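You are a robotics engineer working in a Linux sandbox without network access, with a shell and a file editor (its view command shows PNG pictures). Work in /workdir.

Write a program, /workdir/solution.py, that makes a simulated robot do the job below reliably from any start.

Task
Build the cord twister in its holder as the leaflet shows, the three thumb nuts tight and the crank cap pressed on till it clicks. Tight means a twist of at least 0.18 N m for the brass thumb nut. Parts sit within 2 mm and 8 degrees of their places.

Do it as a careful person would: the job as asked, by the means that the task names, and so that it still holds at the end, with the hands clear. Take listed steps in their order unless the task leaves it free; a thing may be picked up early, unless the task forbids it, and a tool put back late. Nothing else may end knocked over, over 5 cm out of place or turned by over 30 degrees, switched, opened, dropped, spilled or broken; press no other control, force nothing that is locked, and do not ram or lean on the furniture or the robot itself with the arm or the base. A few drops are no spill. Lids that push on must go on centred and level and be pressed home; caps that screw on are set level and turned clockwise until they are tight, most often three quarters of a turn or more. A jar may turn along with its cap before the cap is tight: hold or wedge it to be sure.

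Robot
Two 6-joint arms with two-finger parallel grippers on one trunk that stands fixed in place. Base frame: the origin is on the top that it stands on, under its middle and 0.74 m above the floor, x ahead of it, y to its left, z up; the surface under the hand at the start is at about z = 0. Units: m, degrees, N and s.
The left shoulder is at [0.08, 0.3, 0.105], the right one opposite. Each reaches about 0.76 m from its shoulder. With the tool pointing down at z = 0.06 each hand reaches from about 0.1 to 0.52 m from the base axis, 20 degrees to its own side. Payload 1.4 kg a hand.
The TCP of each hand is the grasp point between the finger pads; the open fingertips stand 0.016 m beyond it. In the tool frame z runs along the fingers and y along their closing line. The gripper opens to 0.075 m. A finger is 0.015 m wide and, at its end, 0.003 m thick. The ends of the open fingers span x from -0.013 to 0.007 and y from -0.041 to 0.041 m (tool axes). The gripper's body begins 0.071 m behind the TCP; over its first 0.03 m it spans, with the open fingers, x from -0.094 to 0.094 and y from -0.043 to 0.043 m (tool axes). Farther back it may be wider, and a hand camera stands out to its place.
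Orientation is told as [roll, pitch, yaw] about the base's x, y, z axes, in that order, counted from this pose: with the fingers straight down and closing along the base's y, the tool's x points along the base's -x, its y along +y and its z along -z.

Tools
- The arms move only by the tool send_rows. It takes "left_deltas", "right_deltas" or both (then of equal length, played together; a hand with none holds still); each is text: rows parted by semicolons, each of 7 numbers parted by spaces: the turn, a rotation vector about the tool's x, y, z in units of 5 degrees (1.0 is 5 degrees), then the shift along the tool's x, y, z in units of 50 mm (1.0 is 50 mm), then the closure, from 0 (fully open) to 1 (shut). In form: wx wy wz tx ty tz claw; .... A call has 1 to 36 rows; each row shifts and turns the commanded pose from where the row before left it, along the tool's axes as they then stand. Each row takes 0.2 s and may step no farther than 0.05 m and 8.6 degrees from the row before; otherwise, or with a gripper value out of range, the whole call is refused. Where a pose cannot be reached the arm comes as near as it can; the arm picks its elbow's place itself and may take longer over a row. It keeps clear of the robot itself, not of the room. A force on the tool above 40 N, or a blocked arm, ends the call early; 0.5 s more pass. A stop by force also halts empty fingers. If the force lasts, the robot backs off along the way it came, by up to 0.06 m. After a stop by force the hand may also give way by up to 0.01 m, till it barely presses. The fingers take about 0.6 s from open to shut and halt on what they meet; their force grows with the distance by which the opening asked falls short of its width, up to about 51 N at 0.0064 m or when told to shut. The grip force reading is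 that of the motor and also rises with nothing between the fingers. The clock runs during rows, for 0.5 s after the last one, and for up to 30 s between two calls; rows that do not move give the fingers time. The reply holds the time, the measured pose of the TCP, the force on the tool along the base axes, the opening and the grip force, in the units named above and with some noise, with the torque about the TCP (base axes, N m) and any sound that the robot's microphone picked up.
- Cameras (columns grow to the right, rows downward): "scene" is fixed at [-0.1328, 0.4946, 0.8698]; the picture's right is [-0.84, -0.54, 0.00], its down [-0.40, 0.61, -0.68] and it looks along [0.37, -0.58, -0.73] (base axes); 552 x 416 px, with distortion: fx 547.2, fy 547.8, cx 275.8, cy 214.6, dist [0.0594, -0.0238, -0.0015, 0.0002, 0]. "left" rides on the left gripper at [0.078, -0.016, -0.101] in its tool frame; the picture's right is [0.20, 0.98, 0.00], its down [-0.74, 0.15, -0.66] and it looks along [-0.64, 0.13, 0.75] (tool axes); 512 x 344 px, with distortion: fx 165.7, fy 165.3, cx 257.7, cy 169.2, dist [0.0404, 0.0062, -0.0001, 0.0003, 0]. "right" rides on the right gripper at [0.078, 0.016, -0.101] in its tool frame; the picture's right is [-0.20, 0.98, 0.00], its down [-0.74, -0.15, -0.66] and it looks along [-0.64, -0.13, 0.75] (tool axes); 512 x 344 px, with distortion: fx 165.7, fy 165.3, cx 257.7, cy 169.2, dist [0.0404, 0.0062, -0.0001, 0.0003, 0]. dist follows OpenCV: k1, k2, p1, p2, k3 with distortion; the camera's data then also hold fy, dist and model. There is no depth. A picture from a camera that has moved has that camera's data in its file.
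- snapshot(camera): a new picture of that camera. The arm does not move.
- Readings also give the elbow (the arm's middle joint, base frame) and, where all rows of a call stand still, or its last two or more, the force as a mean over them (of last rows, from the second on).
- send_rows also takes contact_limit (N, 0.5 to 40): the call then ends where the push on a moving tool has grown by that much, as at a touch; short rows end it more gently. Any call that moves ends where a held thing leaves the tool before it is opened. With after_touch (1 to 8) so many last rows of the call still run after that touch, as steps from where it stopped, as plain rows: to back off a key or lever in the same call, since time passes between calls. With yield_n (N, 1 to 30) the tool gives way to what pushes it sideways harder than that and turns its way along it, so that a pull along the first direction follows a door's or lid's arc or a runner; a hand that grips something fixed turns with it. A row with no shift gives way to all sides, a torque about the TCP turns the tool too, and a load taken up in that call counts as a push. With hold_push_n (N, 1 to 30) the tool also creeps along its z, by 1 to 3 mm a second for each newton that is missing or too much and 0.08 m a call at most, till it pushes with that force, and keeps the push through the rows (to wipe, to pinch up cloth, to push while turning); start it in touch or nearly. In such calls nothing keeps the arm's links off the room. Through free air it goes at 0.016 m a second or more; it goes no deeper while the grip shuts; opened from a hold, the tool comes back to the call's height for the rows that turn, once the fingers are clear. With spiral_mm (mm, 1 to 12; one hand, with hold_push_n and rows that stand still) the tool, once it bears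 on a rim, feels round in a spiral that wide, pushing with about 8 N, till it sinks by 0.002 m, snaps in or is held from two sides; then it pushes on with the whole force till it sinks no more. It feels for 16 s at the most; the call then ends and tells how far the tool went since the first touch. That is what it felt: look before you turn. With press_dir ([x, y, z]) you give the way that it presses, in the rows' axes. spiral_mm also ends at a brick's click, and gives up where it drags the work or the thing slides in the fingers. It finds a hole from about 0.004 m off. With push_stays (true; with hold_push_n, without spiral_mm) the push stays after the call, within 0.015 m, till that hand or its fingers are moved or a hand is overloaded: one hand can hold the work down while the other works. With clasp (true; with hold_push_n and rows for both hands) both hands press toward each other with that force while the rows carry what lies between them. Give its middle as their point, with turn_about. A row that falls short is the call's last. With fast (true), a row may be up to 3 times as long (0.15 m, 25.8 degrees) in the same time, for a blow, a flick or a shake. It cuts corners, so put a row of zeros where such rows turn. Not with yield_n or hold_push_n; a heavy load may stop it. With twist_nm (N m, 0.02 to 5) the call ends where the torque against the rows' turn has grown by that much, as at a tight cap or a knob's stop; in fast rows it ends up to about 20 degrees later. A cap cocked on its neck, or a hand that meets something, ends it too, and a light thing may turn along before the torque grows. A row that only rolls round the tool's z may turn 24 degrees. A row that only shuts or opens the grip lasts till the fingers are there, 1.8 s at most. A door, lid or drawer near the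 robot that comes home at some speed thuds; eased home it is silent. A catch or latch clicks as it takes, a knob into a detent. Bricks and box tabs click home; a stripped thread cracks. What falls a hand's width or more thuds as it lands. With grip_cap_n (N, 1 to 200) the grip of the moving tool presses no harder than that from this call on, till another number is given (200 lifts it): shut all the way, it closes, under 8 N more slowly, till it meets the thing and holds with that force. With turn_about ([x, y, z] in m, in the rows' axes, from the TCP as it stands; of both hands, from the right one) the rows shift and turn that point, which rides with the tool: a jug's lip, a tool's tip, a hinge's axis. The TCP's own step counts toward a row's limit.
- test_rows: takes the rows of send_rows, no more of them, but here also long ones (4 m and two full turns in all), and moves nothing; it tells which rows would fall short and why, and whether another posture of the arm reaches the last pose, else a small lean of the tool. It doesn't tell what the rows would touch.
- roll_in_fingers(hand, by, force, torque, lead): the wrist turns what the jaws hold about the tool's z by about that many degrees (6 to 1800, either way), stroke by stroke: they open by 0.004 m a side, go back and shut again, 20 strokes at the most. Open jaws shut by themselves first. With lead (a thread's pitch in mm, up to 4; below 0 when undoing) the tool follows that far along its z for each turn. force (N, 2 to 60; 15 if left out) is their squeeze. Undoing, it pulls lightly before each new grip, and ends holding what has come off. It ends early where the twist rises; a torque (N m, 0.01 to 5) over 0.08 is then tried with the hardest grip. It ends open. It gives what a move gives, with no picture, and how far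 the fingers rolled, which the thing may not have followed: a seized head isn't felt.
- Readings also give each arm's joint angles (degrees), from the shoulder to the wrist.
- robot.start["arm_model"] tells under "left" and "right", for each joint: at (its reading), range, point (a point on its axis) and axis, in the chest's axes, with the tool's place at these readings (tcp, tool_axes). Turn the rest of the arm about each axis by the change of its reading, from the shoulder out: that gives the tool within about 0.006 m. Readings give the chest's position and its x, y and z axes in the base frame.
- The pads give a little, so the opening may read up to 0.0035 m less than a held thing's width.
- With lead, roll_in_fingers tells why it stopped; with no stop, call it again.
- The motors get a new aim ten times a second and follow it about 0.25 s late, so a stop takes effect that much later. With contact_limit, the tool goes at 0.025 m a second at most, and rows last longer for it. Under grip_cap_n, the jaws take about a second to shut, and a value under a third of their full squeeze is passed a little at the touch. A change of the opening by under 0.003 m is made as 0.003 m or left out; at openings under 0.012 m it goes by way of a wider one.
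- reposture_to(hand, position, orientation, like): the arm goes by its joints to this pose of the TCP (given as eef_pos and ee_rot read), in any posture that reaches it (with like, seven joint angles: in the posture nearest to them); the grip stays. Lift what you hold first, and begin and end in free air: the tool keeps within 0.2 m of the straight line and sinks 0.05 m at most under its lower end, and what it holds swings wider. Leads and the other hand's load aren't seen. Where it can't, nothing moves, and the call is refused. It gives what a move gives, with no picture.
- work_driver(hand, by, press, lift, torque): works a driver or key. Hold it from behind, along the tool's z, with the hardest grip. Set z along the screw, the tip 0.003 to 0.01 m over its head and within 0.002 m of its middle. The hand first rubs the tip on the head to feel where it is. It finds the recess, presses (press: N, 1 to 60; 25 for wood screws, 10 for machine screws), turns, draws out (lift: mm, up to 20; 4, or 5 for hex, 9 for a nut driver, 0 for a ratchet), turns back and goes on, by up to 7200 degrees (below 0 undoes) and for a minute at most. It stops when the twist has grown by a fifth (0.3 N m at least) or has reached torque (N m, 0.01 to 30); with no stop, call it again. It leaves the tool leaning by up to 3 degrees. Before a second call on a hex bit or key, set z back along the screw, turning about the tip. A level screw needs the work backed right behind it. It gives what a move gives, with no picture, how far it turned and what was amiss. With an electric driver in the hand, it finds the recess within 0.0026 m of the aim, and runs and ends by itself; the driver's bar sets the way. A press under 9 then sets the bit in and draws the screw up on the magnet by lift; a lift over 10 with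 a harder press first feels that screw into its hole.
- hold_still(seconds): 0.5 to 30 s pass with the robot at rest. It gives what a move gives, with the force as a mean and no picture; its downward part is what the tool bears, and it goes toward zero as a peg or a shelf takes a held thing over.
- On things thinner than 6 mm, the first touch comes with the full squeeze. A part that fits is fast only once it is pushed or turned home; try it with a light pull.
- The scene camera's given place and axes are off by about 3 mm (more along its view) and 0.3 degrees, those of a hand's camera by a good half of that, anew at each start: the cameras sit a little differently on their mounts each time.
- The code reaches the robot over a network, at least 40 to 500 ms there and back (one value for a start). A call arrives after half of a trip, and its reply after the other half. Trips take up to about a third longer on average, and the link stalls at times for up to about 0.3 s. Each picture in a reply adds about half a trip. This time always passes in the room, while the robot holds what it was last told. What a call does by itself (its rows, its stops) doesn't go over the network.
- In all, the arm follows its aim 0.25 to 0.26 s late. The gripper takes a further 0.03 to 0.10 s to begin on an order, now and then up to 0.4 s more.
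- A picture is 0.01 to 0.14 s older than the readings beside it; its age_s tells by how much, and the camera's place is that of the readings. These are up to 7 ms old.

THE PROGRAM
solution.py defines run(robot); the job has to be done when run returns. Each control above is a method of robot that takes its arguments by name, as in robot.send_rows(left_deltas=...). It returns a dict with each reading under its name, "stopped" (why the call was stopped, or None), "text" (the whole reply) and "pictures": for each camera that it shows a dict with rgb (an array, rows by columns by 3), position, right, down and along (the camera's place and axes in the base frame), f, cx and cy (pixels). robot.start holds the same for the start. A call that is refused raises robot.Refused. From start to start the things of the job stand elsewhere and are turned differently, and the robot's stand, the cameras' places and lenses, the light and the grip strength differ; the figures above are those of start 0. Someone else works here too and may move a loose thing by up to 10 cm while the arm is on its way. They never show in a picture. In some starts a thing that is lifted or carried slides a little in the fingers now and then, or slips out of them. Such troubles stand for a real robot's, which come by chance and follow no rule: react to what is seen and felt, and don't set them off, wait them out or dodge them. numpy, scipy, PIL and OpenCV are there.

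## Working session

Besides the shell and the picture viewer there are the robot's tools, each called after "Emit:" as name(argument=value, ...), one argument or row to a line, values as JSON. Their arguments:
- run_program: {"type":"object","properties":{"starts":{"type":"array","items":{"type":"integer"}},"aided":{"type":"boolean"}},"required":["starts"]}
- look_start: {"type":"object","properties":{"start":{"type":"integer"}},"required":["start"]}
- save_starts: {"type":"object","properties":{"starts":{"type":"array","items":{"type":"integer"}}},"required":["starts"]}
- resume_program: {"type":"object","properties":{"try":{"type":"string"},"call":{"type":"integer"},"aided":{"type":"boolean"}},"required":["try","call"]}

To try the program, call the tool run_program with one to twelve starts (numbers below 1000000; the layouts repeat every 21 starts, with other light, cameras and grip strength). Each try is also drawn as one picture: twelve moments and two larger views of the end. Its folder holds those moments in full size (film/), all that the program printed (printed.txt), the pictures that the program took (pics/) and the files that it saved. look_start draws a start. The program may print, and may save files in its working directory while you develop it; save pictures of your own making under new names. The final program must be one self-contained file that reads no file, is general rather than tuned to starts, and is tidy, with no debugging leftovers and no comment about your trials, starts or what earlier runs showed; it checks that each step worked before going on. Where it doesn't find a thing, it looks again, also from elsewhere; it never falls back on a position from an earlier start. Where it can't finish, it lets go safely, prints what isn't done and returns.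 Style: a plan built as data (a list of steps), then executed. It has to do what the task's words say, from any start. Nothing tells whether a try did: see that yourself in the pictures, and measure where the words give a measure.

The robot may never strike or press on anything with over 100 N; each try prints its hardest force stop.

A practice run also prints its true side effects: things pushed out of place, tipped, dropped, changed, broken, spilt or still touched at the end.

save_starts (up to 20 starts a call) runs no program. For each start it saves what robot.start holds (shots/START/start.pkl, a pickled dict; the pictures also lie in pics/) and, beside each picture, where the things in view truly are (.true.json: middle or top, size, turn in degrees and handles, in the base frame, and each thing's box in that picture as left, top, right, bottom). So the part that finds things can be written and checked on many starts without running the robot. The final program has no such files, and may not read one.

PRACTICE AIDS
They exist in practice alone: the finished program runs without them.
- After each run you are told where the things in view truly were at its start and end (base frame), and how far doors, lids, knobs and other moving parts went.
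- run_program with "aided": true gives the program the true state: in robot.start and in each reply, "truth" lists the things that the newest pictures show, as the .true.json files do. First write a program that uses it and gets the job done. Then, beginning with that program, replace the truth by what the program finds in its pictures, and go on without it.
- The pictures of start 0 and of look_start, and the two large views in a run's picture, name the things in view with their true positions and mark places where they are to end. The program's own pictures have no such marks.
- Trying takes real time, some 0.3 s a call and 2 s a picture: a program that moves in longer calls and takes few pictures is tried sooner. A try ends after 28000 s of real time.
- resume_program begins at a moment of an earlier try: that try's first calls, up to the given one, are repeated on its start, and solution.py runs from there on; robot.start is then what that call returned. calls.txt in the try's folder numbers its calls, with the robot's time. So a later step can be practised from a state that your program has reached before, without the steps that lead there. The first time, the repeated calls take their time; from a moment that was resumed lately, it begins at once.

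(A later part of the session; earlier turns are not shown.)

```bash
cd /workdir; cat src/n_work.py
```

```text
# ---------------------------------------------------------------- handling one part

PRESENT = 0.35
NUT_TURNS, MOST_TURNS = 6.2, 12
CRANK_PLAY = 5 * DEG
TIGHT = 0.31  # as read: the twist asked for, the wrist's friction, and a margin


class Stuck(Trouble):
    """A held part did not go into its seat."""


def realigned(kind, old, new):
    """A part's new frame, spun like the old one if its spin cannot be seen."""
    if not kind.round:
        return new
    if new[:3, 2] @ old[:3, 2] < 0:
        new = new @ pose(TOOL_DOWN, kind.height * UP)
    return pose(shortest_turn(old[:3, 2], new[:3, 2]) @ old[:3, :3], new[:3, 3])


class Handling:
    """One arm bringing one part to a goal frame. Heights and misses are in mm from that goal."""

    def __init__(self, bench, move):
        self.bench, self.move, self.arm, self.part, self.kind = bench, move, move.arm, move.part, move.part.kind
        self.hand, self.goal = move.hand, move.goal
        self.offset, self.doubt, self.retreat = np.zeros(3), np.eye(3), None

    @property
    def around(self):
        return self.bench.solids(self.part)

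    @property
    def frame(self):
        """Where the held part is, by the joints and by what the last picture added to them."""
        return shifted(self.arm.tool, self.offset) @ inverse(self.hand)

    @property
    def holding(self):
        return self.arm.opening > min(self.move.grip.width / 3, 5) * MM

    @property
    def load(self):
        return Cloud(place(inverse(self.hand), self.kind.points))

    @property
    def spin(self):
        """How far the hand is turned from the goal; clockwise it may be over half a turn."""
        return wrap(yaw_of(self.frame) - yaw_of(self.goal) + 2) - 2

    def tool_at(self, height, spin=0.0):
        return shifted(self.goal @ flat_pose(0, 0, spin) @ self.hand, height * MM * UP)

    def reach(self):
        arm, move = self.arm, self.move
        if arm.opening > move.opening + 2 * MM:
            arm.set_jaws(move.opening)
        before = shifted(move.start @ move.hand, move.way_in)
        self.bench.go(arm, arm.joints(before))
        if norm(difference(arm.tool, before)[:3]) > 4 * MM:
            arm.settle(before, 2.5 * MM, tries=2)
        if arm.opening < move.opening - 2 * MM:
            arm.set_jaws(move.opening)

    def grasp(self):
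        """Goes to the part, makes sure that it is still there, and closes on it."""
        arm, kind, move, part, bench = self.arm, self.kind, self.move, self.part, self.bench
        self.reach()
        view = bench.look(arm)
        doubt = spread((2, 2, 0.3), (0.3, 0.3, 3) if abs(part.frame[2, 2]) > 0.999 else 1.5)
        frame = realigned(kind, move.start, fit_edges(kind, part.frame, [view], self.around, FINE, doubt)[0])
        if not (part.confirmed or part.seated) and colour_overlap(kind, frame[None], [view], self.around)[0] < PRESENT:
            found = bench.inspect(part)
            if found:
                found.confirmed = norm(found.heart - part.heart) < 3 * MM
            raise Trouble(f"a {kind.name} was not seen where it had been")
        pick = frame @ move.hand
        self.retreat = shifted(pick, move.way_in)
        arm.glide(shifted(pick, 0.25 * move.way_in), 12 * MM)
        arm.settle(pick)
        arm.set_jaws(0, grip_cap_n=200)
        if not -5.5 * MM < arm.opening - move.grip.width * MM < MM:
            raise Trouble(f"the fingers missed a {kind.name}")
        held = inverse(arm.tool) @ frame
        held[:3, :3] = shortest_turn(held[:3, 2], held[:3, 2] * (1, 0, 1)) @ held[:3, :3]
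        held[1, 3] -= place(held, np.array([move.grip.x, 0, np.mean(move.grip.z)]) * MM)[1]
        self.hand = inverse(held)

    def take(self):
        self.grasp()
        self.part.seated = self.arm.clicked = False
        self.arm.glide(shifted(self.arm.tool, self.move.way_up), 6 * MM)
        self.arm.held, self.retreat = self.part, None

    def sight(self):
        """A picture from the hand, tied to the paddle if that is in its holder."""
        arm, bench = self.arm, self.bench
        view = bench.look(arm)
        if bench.paddle.seated:
            marks = [part for part in bench.parts if part.seated and part.kind in (COVER, SPACER) and part is not self.part]
            register(view, bench.origin, marks, np.r_[self.around, self.kind.solids(self.frame)])
            self.offset = (view.pose @ inverse(arm.mount))[:3, 3] - arm.tool[:3, 3]
        return view

    def miss(self, look=True):
        if look:
            self.sight()
        return (self.frame[:3, 3] - self.goal[:3, 3]) / MM

    def measure(self):
        """Finds how the part sits in the fingers; it may have slid there."""
        kind, view, tool = self.kind, self.sight(), shifted(self.arm.tool, self.offset)
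        axes, upright = np.kron(np.eye(2), tool[:3, :3]), spread((0, 0, 1.5), (0, 0, 0 if kind.round else 1.5))
        start = turned_to_holes(self.frame, [view], self.around) if kind is COVER else self.frame
        firm, slid = (fit_edges(kind, start, [view], self.around, tolerances, axes @ spread((play, 0.6, play), (0.7, 2.8, 0.7)) @ axes.T + upright)
                      for play, tolerances in ((1, FINE), (4, (6, 4) + FINE)))
        frame, _, doubt = slid if slid[1] > firm[1] + 0.12 else firm
        frame = realigned(kind, self.frame, frame)
        lever = np.c_[np.eye(3), np.cross(np.eye(3), frame[:3, 3] - place(frame, kind.heart)).T] / MM
        self.hand, self.doubt = inverse(frame) @ tool, lever @ doubt @ lever.T
        return view

    def carry(self, rise, strict=True):
        """Brings the part over its goal and measures it there."""
        arm = self.arm
        self.bench.go(arm, arm.joints(self.tool_at(rise)), self.load)
        if not self.holding:
            raise Trouble(f"a {self.kind.name} has left the fingers")
        self.measure()
        if strict and arm.clearance(np.nan_to_num(arm.joints(self.tool_at(0))), self.around)[0] < -1.5 * MM:
            raise Trouble(f"a {self.kind.name} has slid too far in the fingers")
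        arm.trim = 0.8 * (arm.true_pose(arm.told_joints(arm.command))[:3, 3] - arm.tool[:3, 3]) - self.offset

    def hold_aside(self):
        """Holds the part level and high on the arm's own side."""
        arm, draw = self.arm, self.bench.random.uniform
        frames = pose(axis_turn(2, draw(-2, 2, 600)), arm.foot + draw((0.1, -0.35, 0.03), (0.4, 0.35, 0.15), (600, 3)))
        q = arm.joints(frames[arm.sign * (self.goal[1, 3] - frames[:, 1, 3]) > 0.34] @ self.hand)
        q = q[arm.slack(q) > 8 * DEG]
        q = q[arm.clearance(q, self.bench.obstacles(arm), load=self.load) > 25 * MM]
        if not len(q):
            raise Trouble(f"there is no room to hold the {self.kind.name}")
        self.bench.go(arm, q[arm.effort(q).argmin()], self.load)
        self.part.frame = self.frame

    def hover(self, *heights, look=True):
        """Comes down over the goal in steps, making up for the joints' sag and friction at each."""
        for height in heights:
            self.arm.glide(self.tool_at(height), 4 * MM, rest=1)
            self.arm.trim = self.arm.trim - 0.7 * (self.miss(look) - height * UP) * MM

    def aim(self, height, force=0.0, spin=0.0, aside=(0, 0, 0)):
        return self.arm.aim(shifted(self.tool_at(height, spin), np.multiply(aside, MM)), -force * UP, inverse(self.hand)[:3, 3])

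    def press(self, height, force=0.0):
        goal = self.aim(height, force)
        self.arm.move([*between(self.arm.command, goal, 2.5 * MM), goal, goal])

    def arc(self, start, end, height, force, step):
        """The poses that turn the hand about the goal's axis."""
        return [self.aim(height, force, spin) for spin in np.linspace(start, end, 1 + max(1, math.ceil(abs(end - start) / step)))[1:]]

    def sweep(self, start, end, height, force=0.0, step=3 * DEG):
        self.arm.move(self.arc(start, end, height, force, step))

    def stir(self, height, force, size):
        """Rubs the part round on what it has met."""
        ring = [self.aim(height, force, size * DEG * math.sin(1.5 * angle), size * heading(angle)) for angle in np.arange(17) * math.pi / 4]
        self.arm.move([*between(self.arm.command, ring[0], 2.5 * MM), *ring[1:], *[self.aim(height, force)] * 2])

    def feel_in(self, mouth, taps=20, reach=0.9):
        """Taps the part on the mouth of its seat, each time where it most likely fits, until it sinks in."""
        arm, random = self.arm, self.bench.random
        self.hover(mouth + 8, mouth + 5)
        errors = random.multivariate_normal(np.zeros(3), 1.5 * self.doubt + 0.3 * np.eye(3), 3000)
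        weights = np.ones(len(errors))
        for tap in range(taps):
            weights /= weights.sum()
            choices = -errors[random.choice(len(errors), 150, p=weights), :2]
            gaps = choices[:, None] + errors[:, :2]
            aim = np.r_[choices[(np.exp(-dot(gaps, gaps) / 2) @ weights).argmax()], -weights @ errors[:, 2]]
            rows = [self.aim(mouth + height, force, aside=aim) for height, force in
                    ((5, 0), (5, 0), (3.2, 0), (1.6, 0), (0, 0), (-0.6, 0.8), (-1.2, 1.6), (-1.8, 2.5), (-1.8, 2.5))]
            arm.move([*between(arm.command, rows[0], 4 * MM), *rows[1:]])
            miss = self.miss() - mouth * UP
            if miss[2] < aim[2] - 2.5:
                arm.move([self.aim(mouth - depth, 2, aside=(*miss[:2], aim[2])) for depth in (3.5, 5, 6.5, 6.5, 6.5)])
                miss = self.miss(False) - mouth * UP
                if miss[2] < aim[2] - 5:
                    self.hand = inverse(self.goal) @ shifted(self.tool_at(0), np.r_[miss[:2], aim[2]] * MM)
                    return
            if abs(miss[2] - aim[2]) > 2.5:
                errors = errors * 1.2 - (miss[2] - aim[2]) * UP
            weights *= 1 - 0.85 * ramp(norm((errors + miss)[:, :2]), reach + 0.4, reach - 0.4)
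            weights *= (np.exp(-(errors[:, 2] + miss[2]) ** 2) + 0.02) ** (0.2 if tap else 1)
            arm.trim = arm.trim + 0.5 * (aim - miss) * (1, 1, 0) * MM
        raise Stuck(f"a {self.kind.name} did not find its seat")

    def lower(self, end=0.0, force=2.0, step=10.0, steer=0.0):
        """Lowers the part in steps to a height and presses it there, stirring it wherever it sticks."""
        start = self.miss(False)[2]
        for height in np.linspace(start, end, 2 + int(max(start - end, 0) / step))[1:]:
            last = height == end
            self.press(height, force * last)
            for stirs in range(4):
                miss = self.miss(steer > 0 or last)
                self.arm.trim = self.arm.trim - steer * miss * (1, 1, 0) * MM
                if miss[2] < height + (2.5 if last and not stirs else 4):
                    break
                if stirs == 3:
                    raise Stuck(f"a {self.kind.name} stuck {miss[2]:.0f} mm over its seat")
                self.stir(height, force + stirs, 1 + stirs)

    def withdraw(self, rise):
        if norm(self.miss(False)[:2]) < 20 and self.miss(False)[2] < rise:
            self.arm.glide(shifted(self.arm.tool, (rise - self.miss(False)[2]) * MM * UP), 3 * MM)

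    def release(self):
        arm, tool = self.arm, self.arm.tool
        arm.trim = np.zeros(3)
        arm.glide(tool)
        arm.set_jaws(self.move.grip.width * MM + LET_GO)
        arm.held, self.part.frame, self.retreat = None, self.goal, shifted(tool, self.move.way_out)
        arm.glide(self.retreat)
        self.retreat = None

    def confirm(self):
        """Checks by sight that the released part is at its goal."""
        self.hand = inverse(self.goal) @ shifted(self.arm.tool, self.offset)
        view = self.sight()
        frame = fit_edges(self.kind, self.goal, [view], self.around, FINE, spread((0.3, 0.3, 3), 0.5))[0]
        if abs(frame[2, 3] - self.goal[2, 3]) > 4 * MM or colour_overlap(self.kind, frame[None], [view], self.around)[0] < PRESENT:
            raise Trouble(f"a {self.kind.name} was not seen in its seat")
        self.part.seated = True

    def lay_down(self):
        """Puts the held part on the free spot that is its goal, and sees how it has come to lie."""
        self.carry(RELAY_RISE / MM, False)
        self.hover(6, look=False)
        room = self.arm.clearance(np.nan_to_num(self.arm.joints(self.tool_at(0))), self.around)[0]
        self.arm.glide(self.tool_at(max(-0.5, -room / MM)), 3 * MM, rest=1)
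        self.release()
        part, view = self.part, self.bench.look(self.arm)
        frame = fit_edges(self.kind, self.goal, [view], self.around, (4,) + FINE, spread((4, 4, 0.5), (3, 3, 8)))[0]
        found = appraised(self.kind, realigned(self.kind, self.goal, frame), [view], self.around, FINE, spread(0.5, 1))
        part.frame, part.confirmed = realigned(self.kind, self.goal, found.frame), False
        part.inspected = found.score > SURE and norm(part.heart - place(self.goal, self.kind.heart)) < 5 * MM
        part.score = found.score if part.inspected else LIKELY

    def abandon(self):
        """Empties the hand after a trouble, and leaves the part to be looked at again."""
        arm, part, bench = self.arm, self.part, self.bench
        bench.failed_grasps.append(self.move.start @ self.move.hand)
        if arm.held:
            arm.set_jaws(0)
        if arm.held and self.kind is CAP and arm.clicked:
            self.release()
        elif arm.held and self.holding:
            self.withdraw(60 if self.kind in (SPACER, COVER, PINION) else 30)
            frames = np.concatenate([like_frames(self.kind, frame, 2) for frame in bench.resting_places(part, (0,))])
            holds = Holds(arm, self.kind, frames, self.around, RELAY_RISE, choices=(self.hand[None], np.array([self.move.grip]), np.zeros(1)))
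            holds.costs += 4 * (0 not in self.kind.rests) * (frames[:, 2, 2] > 0.99)
            move = best_move(part, [holds], [holds])
            self.goal = move.goal if move else self.move.start
            self.move = replace(self.move, way_out=move.way_out if move else self.move.way_in)
            self.lay_down()
        elif arm.held:
            arm.held, part.frame = None, self.goal if norm(self.miss(False)[:2]) < 10 else at_rest(self.kind, self.frame, self.around)
            arm.glide(shifted(arm.tool, 10 * MM * UP))
        elif self.retreat is not None:
            arm.set_jaws(max(self.move.opening, arm.opening + LET_GO))
            retreat, self.retreat, arm.trim = pose(arm.tool[:3, :3], self.retreat[:3, 3]), None, np.zeros(3)
            arm.glide(retreat)
        if not part.seated:
            part.score, part.inspected, part.confirmed = LIKELY, False, False

    # how each kind of part is brought home

    def slip_in(self, seat):
        self.feel_in(seat.mouth)
        self.lower(force=seat.force)

    def slide_in(self, seat):
        """Sets the paddle down nose first, and rocks it up to the holder's front lips and then its handle down into the fork."""
        arm, level = self.arm, self.goal
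        nose, (ahead, left) = np.array([34, 0, 50]) * MM, level[:3, :2].T

        def frame(tip, back, aside=0.0, swing=0.0):
            tipped = turned_about(level @ flat_pose(0, 0, swing * DEG), place(level, nose), tip * DEG * left)
            return shifted(tipped, (aside * left - back * ahead) * MM)

        def aim(onward, down, bearing, *stance):
            return arm.aim(frame(*stance) @ self.hand, onward * ahead - down * UP, place(inverse(self.hand), nose * (bearing, 1, 1)))

        self.goal = frame(5.5, 7)
        try:
            self.hover(15, 9, 4, look=False)
        finally:
            self.goal = level
        waves, shares = np.sin(np.arange(1, 37) * math.pi / 6), np.minimum(np.arange(1, 37) / 12, 1)
        arm.move([aim(0, 2 * share, 1, 5.5, 7, 4 * wave * share) for wave, share in zip(waves[:24], shares)])
        for force in (3, 4.5, 6):
            arm.move([aim(force * share, 1.5, 1, 5.5, 7 - 7 * share, 3 * wave) for wave, share in zip(waves[:24], shares)])
            arm.move([aim(force - 0.5, 3, 1 - 2 * share, 5.5 - 5.5 * share, 0, 0, (3 + force) * wave) for wave, share in zip(waves, shares)])
            arm.move([aim(1, 3, -1, 0, 0, 0, 3 * wave) for wave in waves[:12]] + [aim(0, 2, -1, 0, 0)] * 2)
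            if arm.tool[2, 3] < self.tool_at(2.2)[2, 3]:
                return
        raise Stuck("the paddle did not sink into its holder")

    def steer_down(self, seat):
        self.hover(seat.mouth + 10, seat.mouth + 7, seat.mouth + 4)
        self.lower(force=seat.force, step=3.5, steer=0.4)

    def mesh_in(self, seat):
        """Turns the drive gear's teeth to the gaps of the pinions', and tries round about that until it sinks."""
        view, goal = self.sight(), self.goal
        wanted = 7.5 * DEG - self.bench.pinion_phase / 2 + yaw_of(self.bench.origin)
        spin = wrap(wanted - yaw_of(goal) - tooth_phase(DRIVE, self.frame, [view], self.around)[0], 15 * DEG)
        for tried, offset in enumerate((0, -2, 2, 0, -4, 4, -1, 1, -6, 6)):
            self.goal = shifted(goal @ flat_pose(0, 0, spin + offset * DEG), min(tried, 2) * 0.6 * MM * heading(2.4 * tried))
            self.hover(*(seat.mouth + np.array([14, 10, 6.5, 3])))
            self.press(seat.mouth - 1, 1.5)
            if self.miss()[2] > seat.mouth - 3:
                self.stir(seat.mouth - 1, 2.5, 1.5)
            if self.miss(False)[2] < seat.mouth - 3:
                return self.lower(force=seat.force)
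        raise Stuck("the drive gear did not mesh")

    def turn_in(self, seat):
        """Sets the crank on the shaft and turns it to and fro until it drops on the square."""
        arm = self.arm
        self.feel_in(seat.mouth)
        self.lower(11, 2)

        def cost(end):
            tools = np.array([self.tool_at(6, spin) for spin in np.linspace(0, end, 8)])
            return (awkwardness(arm, tools) + tightness(arm.clearance(np.nan_to_num(arm.joints(tools)), self.around) + MM)).max()

        end = min((seat.sweep * DEG, -seat.sweep * DEG), key=cost)
        if cost(end) == np.inf:
            raise Trouble("there is no room to turn the crank")
        height, spin = self.miss(False)[2], 0.0
        for stage in np.abs((np.arange(1, 31) + 5) % 10 - 5):
            if self.miss(False)[2] < 7:
                break
            self.sweep(spin, end * stage / 5, height, 3)
            spin = end * stage / 5
        self.sweep(spin, -2 * CRANK_PLAY, self.miss(False)[2], 1, 4 * DEG)
        self.sweep(-2 * CRANK_PLAY, CRANK_PLAY, self.miss(False)[2], 1)
        self.lower(force=seat.force)

    def click_on(self, seat):
        try:
            self.feel_in(seat.mouth, 25, 0.6)
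            self.lower(1.5, 3)
        except Stuck:
            if not self.arm.clicked:
                raise
        for force in (6, 9, 13, 17, 21):
            self.press(0, force)
            if self.arm.clicked:
                return self.press(0, force + 2)
        raise Stuck("the cap did not click")

    def screw_down(self, stroke):
        """Runs a nut down its stud with a light grip, then turns it with a firm one until it is found tight twice running."""
        arm, part = self.arm, self.part
        self.reach()
        self.sight()
        self.retreat, arm.trim = self.tool_at(20), arm.trim - self.offset
        self.hover(20, 8, 3, 0, look=False)
        tight = 0
        while tight < 2:
            if part.turns > MOST_TURNS:
                raise Unfinished("a thumb nut did not get tight")
            left = (NUT_TURNS - part.turns) * 2 * math.pi
            with self.gripping(14 if left > 20 * DEG else 46):
                if left > 20 * DEG:
                    part.turns += min(stroke, left) / (2 * math.pi)
                    arm.move(self.arc(0, -min(stroke, left), 0, 1, 21 * DEG), fast=True)
                else:
                    part.turns += 0.25
                    tight = tight + 1 if self.tighten(min(stroke, 75 * DEG) if tight else stroke) else 0
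        self.release()

    @contextlib.contextmanager
    def gripping(self, squeeze):
        """Lets go of a nut, turns the hand back and grips the nut in the middle of the fingers, to turn it about its own axis."""
        arm, across = self.arm, self.tool_at(0)[:3, 1]
        for _ in range(4):
            back = [arm.told_pose(arm.q), NUT_OPENING, *self.arc(self.spin, 0, 0, 0, 21 * DEG)]
            arm.move([*back, self.aim(0), self.aim(0), 0.0], fast=True, grip_cap_n=squeeze)
            miss = self.miss(False) * MM
            miss -= across * (miss @ across)
            arm.trim = arm.trim - 0.6 * miss
            if norm(miss) < 3 * MM:
                break
        if norm(miss) > 5 * MM or not 20 * MM < arm.opening < 30 * MM:
            raise Trouble("the fingers missed a thumb nut")
        trim, arm.trim, self.hand = arm.trim, -self.offset, inverse(self.goal) @ shifted(self.tool_at(0), miss)
        yield
        arm.trim, self.hand = trim, self.move.hand

    def tighten(self, stroke):
        """Turns a nut on with a grip that slips before the thread would strip. Tells whether it was tight."""
        twists, spin = [], 0.0
        while spin < stroke - 4 * DEG and norm(self.miss(False)) < 7:
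            spin += (8 if len(twists) > 3 and max(twists[-3:]) < TIGHT / 2 else 4) * DEG
            self.arm.move([self.aim(0, 0, -min(spin, stroke))] * 2)
            twists.append(self.arm.twist)
            if sum(twist > TIGHT for twist in twists[-6:]) >= 3:
                return True
        return False
```

```bash
cd /workdir; cat src/p_job.py
```

```text
# ---------------------------------------------------------------- the job

@dataclass(frozen=True)
class Seat:
    """Where a part belongs (mm, in the holder's frame), how far over that it first meets its mate, and how it gets home."""

    kind: Kind
    at: tuple
    z: float
    mouth: float
    method: callable
    force: float = 2
    yaws: tuple = tuple(range(0, 360, 15))
    headroom: float = 10
    sweep: float = 0

    @property
    def rise(self):
        return self.mouth + self.headroom

    def frames(self, origin):
        return origin @ pose(axis_turn(2, np.radians(self.yaws)), np.array([*self.at, self.z]) * MM)

    def has(self, part, origin):
        frames = self.frames(origin)
        if part.kind is self.kind and part.kind.either_way_up:
            part.frame = realigned(part.kind, frames[0], part.frame)
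        steps = np.abs(difference(part.frame, frames))
        upright = tilt_of(part.frame) < 8 * DEG if part.kind.round else steps[:, 3:].max(1).min() < (2 if part.kind is PADDLE else 8) * DEG
        return part.kind is self.kind and steps[0, :3].max() < 3.5 * MM and upright


class Job(Bench):
    """The steps of the job. Each one checks its result, and may be begun again after a trouble."""

    def __init__(self, robot):
        super().__init__(robot)
        self.handling, self.lifted, self.pinion_phase, self.last_try = None, None, 0.0, (None, None)

    def begin(self, move):
        self.handling = Handling(self, move)
        return self.handling

    def recover(self):
        if self.handling:
            self.handling.abandon()
        self.handling = None

    def find_parts(self):
        self.search(self.views)
        self.examine(KINDS)
        if self.missing():
            self.search(self.look_around(place(self.origin, (-0.04, 0, 0.03)), 0.15, (50, 75), *[(22, 45)] * 3))
            self.examine(KINDS)

    def find_the_rest(self):
        self.seek(KINDS)

    def examine(self, kinds):
        """Looks closely at the loose parts that were seen poorly or lie oddly, and around the places of those that are gone."""
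        for _ in range(3):
            for part in self.loose():
                odd = np.abs(tilt_of(part.frame) / DEG - np.array(part.kind.rests)).min() > 6
                if part.kind in kinds and part in self.parts and not part.inspected and (odd or part.score < SURE or part.kind is CAP):
                    self.inspect(part)
            if not self.last_seen:
                break
            self.seek_near()

    def make_sure(self, kinds):
        """Sees to it that a loose part of each kind is known well, seeking it all over the table if need be."""
        self.examine(kinds)
        for _ in range(3):
            self.seek([kind for kind in kinds if not self.loose(kind)])
            self.examine(kinds)

    def near_holder(self):
        return [part for part in self.loose() if norm((part.heart - self.origin[:3, 3])[:2]) < 0.12 + part.kind.size]

    def grasp_cost(self, part, *without, extra=(), arms=None):
        """How hard a part is to take, if some others were gone or some more solids were there."""
        things = [other.solids for other in self.parts if other is not part and other not in without]
        return Planner(self, part, np.array(sum(things, [*self.room, *self.supports, *extra])), arms).grasp_cost()

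    def locate_paddle(self):
        """Finds the paddle anew after it has been let go, and notes whether it sits in its holder."""
        paddle = self.paddle
        views = self.look_around(paddle.heart, 0.16, (60, 88), (35, 60), (35, 60))
        guesses = paddle.frame, find_paddle(views, 9, 180)[0]
        fits = [fit_edges(PADDLE, guess, views, self.solids(paddle), (6, 4) + FINE, spread(6, 6)) for guess in guesses]
        paddle.frame = max(fits, key=lambda fit: fit[1])[0]
        step = np.abs(difference(paddle.frame, self.origin))
        if norm(step[:2]) < 3.5 * MM and step[2] < 2 * MM and norm(step[3:5]) < 1.5 * DEG and step[5] < 4 * DEG:
            self.origin = paddle.frame = flat_pose(*paddle.frame[:2, 3], yaw_of(paddle.frame))
            paddle.seated = True

    def paddle_lift(self, arms=None):
        planner = Planner(self, self.paddle, arms=arms)
        return best_move(self.paddle, planner.takes, planner.holds(self.origin[None], PADDLE_SEAT.rise * MM))

    def take_paddle(self, arms=None):
        """Lifts the paddle by its handle, unless a hand holds it already."""
        if self.lifted:
            self.lifted.arm.set_jaws(0)
        if self.lifted and not self.lifted.holding:
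            self.lifted.abandon()
            self.lifted = None
        if not self.lifted:
            if not self.paddle.seated:
                self.locate_paddle()
            self.paddle.confirmed, move = True, self.paddle_lift(arms) or self.paddle_lift()
            if not move:
                raise Trouble("the paddle cannot be lifted")
            self.begin(replace(move, way_up=PADDLE_SEAT.rise * MM * UP)).take()
            self.lifted, self.handling = self.handling, None

    def uncover(self, parts):
        """Has the paddle held aside by the hand that is less needed for some parts."""
        def cost(arm):
            lift = self.paddle_lift([arm])
            return (lift.cost if lift else 99) + sum(self.grasp_cost(part, self.paddle, arms=[self.other(arm)]) for part in parts)

        self.take_paddle(None if self.lifted else [min(self.arms, key=cost)])
        self.lifted.hold_aside()

    def lift_paddle(self):
        """Takes the paddle aside if a part is trapped under it, or may be hidden there."""
        trapped = [part for part in self.near_holder() if self.grasp_cost(part) > max(6, 3 + self.grasp_cost(part, self.paddle))]
        if self.paddle.seated and not self.missing() and not trapped:
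            return
        self.uncover(trapped)
        self.parts = [part for part in self.parts if part.score >= LIKELY or part not in self.near_holder()]
        views = self.look_around(place(self.origin, 20 * MM * UP), 0.17, (70, 88), *[(40, 70)] * 3)
        self.search(views)
        for part in self.near_holder():
            found, part.inspected = identify(part.kind.lead.colour, part.heart, views, self.solids(part)), False
            if found.score > SURE:
                self.parts.remove(part)
                self.admit(found)

    def clear_holder(self):
        """Moves away the parts that could hardly be taken from beside the finished twister."""
        twister = [*PADDLE.solids(self.origin), post(self.origin, 66, (DECK, 106)), post(self.origin, 8, (DECK, 135))]
        for _ in range(14):
            self.make_sure({part.kind for part in self.near_holder()})
            costs = {part: (self.grasp_cost(part), self.grasp_cost(part, extra=twister)) for part in self.near_holder()}
            hemmed = [part for part, (now, later) in costs.items() if later > max(4, now + 1.5) or (later > 12 and self.lifted)]
            if not hemmed:
                break
            part = min(hemmed, key=lambda part: costs[part][0])
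            if self.lifted and costs[part][0] > 12 > 4 + self.grasp_cost(part, self.paddle, arms=[self.lifted.arm]):
                self.replace_paddle()
                self.uncover([part])
            self.move_away(part)

    def replace_paddle(self):
        if self.paddle.seated:
            return
        self.take_paddle()
        self.lifted.withdraw(PADDLE_SEAT.rise)
        self.lifted.carry(PADDLE_SEAT.rise, False)
        self.lifted.slide_in(PADDLE_SEAT)
        self.lifted.release()
        self.lifted = None
        self.locate_paddle()
        if not self.paddle.seated:
            raise Trouble("the paddle does not sit in its holder")

    def relay(self, move):
        self.begin(move).take()
        self.handling.lay_down()
        self.handling, move.part.relays = None, move.part.relays + 1

    def move_away(self, part):
        move = Planner(self, part).towards(next(seat for seat in SEATS if seat.kind is part.kind), False)[0]
        if move:
            self.relay(move)
        else:
            self.shove(part)

    def shove(self, part):
        push = Planner(self, part).shove()
        if not push:
            raise Trouble(f"a {part.kind.name} cannot be reached where it lies")
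        arm, (above, start, end, away), shift = push
        self.park(arm)
        arm.set_jaws(0)
        self.go(arm, arm.joints(above))
        part.score, part.inspected, part.confirmed = LIKELY, False, False
        try:
            arm.settle(start, 1.5 * MM)
            arm.glide(end, 4 * MM)
            part.frame = shifted(part.frame, shift)
        finally:
            arm.glide(shifted(arm.tool, away[:3, 3] - end[:3, 3]))

    def make_room(self, part):
        """Takes away a neighbour that hems a part in, or else pushes the part itself."""
        for other in self.loose():
            near = other is not part and norm(other.heart - part.heart) < part.kind.size + other.kind.size + 50 * MM
            if near and self.grasp_cost(part, other) < min(8, self.grasp_cost(part) - 3) and self.grasp_cost(other) < 8:
                return self.move_away(other)
        self.shove(part)

    def may_be_home(self, kind):
        return kind is not CAP or any(arm.clicked for arm in self.arms)

    def filled(self, seat):
        """Looks from several sides whether a part has got into its seat in spite of a trouble, and notes it if so."""
        (tried, goal), self.last_try = self.last_try, (None, None)
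        if tried is not seat or not self.may_be_home(seat.kind):
            return False
        kind, heart = seat.kind, place(goal, seat.kind.heart)
        part = min(self.loose(kind), key=lambda part: norm(part.heart - heart), default=None)
        if not part or norm(part.heart - heart) > kind.size:
            part = Part(kind, goal)
        views, solids = [], self.solids(part)
        for elevations in ((50, 80), (28, 50), (28, 60)):
            views += self.look_at(heart, 0.09 + 1.2 * kind.size, elevations, views, part=part)
        for view in views:
            register(view, self.origin, [], np.r_[solids, kind.solids(goal)])
        frame, edges, _ = fit_edges(kind, goal, views, solids, FINE, spread((1, 1, 3), 2))
        overlap = colour_overlap(kind, frame[None], views, solids)[0]
        if overlap < PRESENT or (edges + overlap) / 2 < LIKELY or np.abs(frame - goal)[:3, 3].max() > 3.5 * MM:
            return False
        part.frame, part.score, part.seated = goal, 1, True
        if part not in self.parts:
            self.admit(part)
        return True

    def fit(self, seat):
        """Brings a loose part of the right kind into a seat, by way of the table if it has to be turned over."""
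        if self.filled(seat):
            return
        for _ in range(6):
            self.make_sure([seat.kind])
            parts = sorted(self.loose(seat.kind), key=lambda part: -part.score)
            if not parts:
                raise Unfinished(f"a {seat.kind.name} was not found")
            for part in parts:
                if self.may_be_home(seat.kind) and seat.has(part, self.origin):
                    part.frame, part.seated = min(seat.frames(self.origin), key=lambda frame: norm(difference(frame, part.frame))), True
                    return
            plans = (Planner(self, part).towards(seat) for part in parts)
            move, direct = next((plan for plan in plans if plan[0]), (None, False))
            if not move:
                self.make_room(parts[0])
            elif direct:
                self.begin(move).take()
                return self.bring_home(seat)
            else:
                self.relay(move)
        raise Trouble(f"no good hold was found for a {seat.kind.name}")

    def bring_home(self, seat):
        handling = self.handling
        self.last_try = seat, handling.goal
        for tries_left in (1, 0):
            try:
                handling.carry(seat.rise)
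                seat.method(handling, seat)
                break
            except Stuck:
                if not tries_left:
                    raise
                handling.withdraw(seat.rise)
        handling.release()
        handling.confirm()
        self.handling = None

    def align_pinions(self):
        """Turns the pinions till their teeth stand alike, so that the drive gear can mesh with all three."""
        pinions = [part for part in self.parts if part.kind is PINION]
        for _ in range(6):
            views = self.look_at(place(self.origin, 77 * MM * UP), 0.12, (78, 90))
            for view in views:
                register(view, self.origin, [], self.solids())
            if not views:
                continue
            phases = np.array([tooth_phase(PINION, pose(self.origin[:3, :3], part.frame[:3, 3]), views, self.solids(part))[0] for part in pinions])
            middle = min(phases, key=lambda phase: np.abs(wrap(phases - phase, 30 * DEG)).sum())
            offsets = wrap(phases - middle, 30 * DEG)
            if np.ptp(offsets) < 7 * DEG:
                self.pinion_phase = middle + (offsets.max() + offsets.min()) / 2
                return
            worst = np.abs(offsets).argmax()
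            self.spin(pinions[worst], np.delete(offsets, worst).mean() - offsets[worst])
        raise Trouble("the pinions' teeth could not be aligned")

    def spin(self, part, angle):
        planner = Planner(self, part)
        for holds in planner.takes:
            holds.costs += awkwardness(holds.arm, holds.frames @ flat_pose(0, 0, 1.5 * angle) @ holds.hands[:, None])
            holds.costs[holds.grips != part.kind.grips[1]] = np.inf
        move = planner.pick_up()
        if not move:
            raise Trouble(f"a {part.kind.name} cannot be turned")
        handling = self.begin(move)
        handling.grasp()
        first = handling.spin
        handling.sweep(0, angle, 0)
        handling.sweep(angle, 2 * angle + first - handling.spin, 0)
        handling.release()
        self.handling = None

    def fit_drive(self, seat):
        if self.filled(seat):
            return
        self.make_sure([DRIVE])
        if all(norm((part.heart - self.origin[:3, 3])[:2]) > DECK_RADIUS * MM for part in self.loose(DRIVE)):
            self.align_pinions()
        self.fit(seat)

    def tighten(self, seat):
        frame = seat.frames(self.origin)[0]
        part = min((part for part in self.parts if part.kind is NUT), key=lambda part: norm(part.heart - frame[:3, 3]))
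        part.frame = frame
        move, stroke = max((widest_stroke(arm, part, self.solids(part)) for arm in self.arms), key=lambda choice: choice[1])
        if stroke < 60 * DEG:
            raise Unfinished("there is no room to turn a thumb nut")
        self.begin(move).screw_down(stroke)
        self.handling.confirm()
        self.handling = None

    def stand_clear(self):
        for arm in self.arms:
            self.park(arm)

    def give_up(self):
        """Puts down what the hands hold and takes them away, as far as that can be done."""
        for action in (self.recover, self.recover, *[self.replace_paddle] * bool(self.lifted), self.stand_clear):
            with contextlib.suppress(Trouble, Unfinished, ValueError):
                action()


@dataclass(frozen=True)
class Step:
    name: str
    action: callable
    seat: Seat = None


PADDLE_SEAT = Seat(PADDLE, (0, 0), 0, 9, Handling.slide_in, yaws=(0,), headroom=16)
BUSH_SEATS = [Seat(BUSH, tuple(at), 51, 8, Handling.slip_in, force=8) for at in BUSH_HOLES]
PINION_SEATS = [Seat(PINION, tuple(at), 31.5, 36, Handling.slip_in, yaws=tuple(range(0, 360, 30))) for at in BUSH_HOLES]
DRIVE_SEAT = Seat(DRIVE, (0, 0), 51, 9, Handling.mesh_in, force=3, headroom=23)
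SPACER_SEATS = [Seat(SPACER, tuple(at), DECK, 47, Handling.slip_in) for at in STUDS]
COVER_SEAT = Seat(COVER, (0, 0), 87, 44, Handling.steer_down, force=3, yaws=(0, 120, 240), headroom=12)
NUT_STARTS = [Seat(NUT, tuple(at), 97.5, 8.5, Handling.slip_in) for at in STUDS]
NUT_SEATS = [replace(seat, z=92) for seat in NUT_STARTS]
CRANK_SEAT = Seat(CRANK, (0, 0), 110, 21, Handling.turn_in, force=4, yaws=(-90,), headroom=12, sweep=100)
CAP_SEAT = Seat(CAP, (0, 0), 122, 9, Handling.click_on)
SEATS = (*BUSH_SEATS, *PINION_SEATS, DRIVE_SEAT, *SPACER_SEATS, COVER_SEAT, *NUT_STARTS, CRANK_SEAT, CAP_SEAT)

PLAN = (
    Step("survey the table", Job.survey),
    Step("find the parts", Job.find_parts),
    Step("lift the paddle off parts under it", Job.lift_paddle),
    Step("clear the holder", Job.clear_holder),
    Step("paddle in its holder", Job.replace_paddle),
    Step("find the other parts", Job.find_the_rest),
    *(Step(f"bush {k + 1}", Job.fit, seat) for k, seat in enumerate(BUSH_SEATS)),
    *(Step(f"pinion {k + 1}", Job.fit, seat) for k, seat in enumerate(PINION_SEATS)),
    Step("drive gear", Job.fit_drive, DRIVE_SEAT),
    *(Step(f"spacer {k + 1}", Job.fit, seat) for k, seat in enumerate(SPACER_SEATS)),
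    Step("cover", Job.fit, COVER_SEAT),
    *(Step(f"thumb nut {k + 1} on its stud", Job.fit, seat) for k, seat in enumerate(NUT_STARTS)),
    *(Step(f"thumb nut {k + 1} tight", Job.tighten, seat) for k, seat in enumerate(NUT_SEATS)),
    Step("crank", Job.fit, CRANK_SEAT),
    Step("crank cap", Job.fit, CAP_SEAT),
    Step("hands clear", Job.stand_clear),
)
TRIES = 12


def carry_out(job, step):
    for _ in range(TRIES):
        try:
            job.recover()
            return step.action(job, step.seat) if step.seat else step.action(job)
        except (Trouble, ValueError) as trouble:
            print(f"{step.name}: {trouble}")
    raise Unfinished("it went wrong too often")


def run(robot):
    job = Job(robot)
    for done, step in enumerate(PLAN):
        try:
            carry_out(job, step)
        except Unfinished as reason:
            job.give_up()
            print(f"Stopped at '{step.name}': {reason}. Not done: " + ", ".join(left.name for left in PLAN[done:-1]) + ".")
            return
    print("The cord twister is built.")
```

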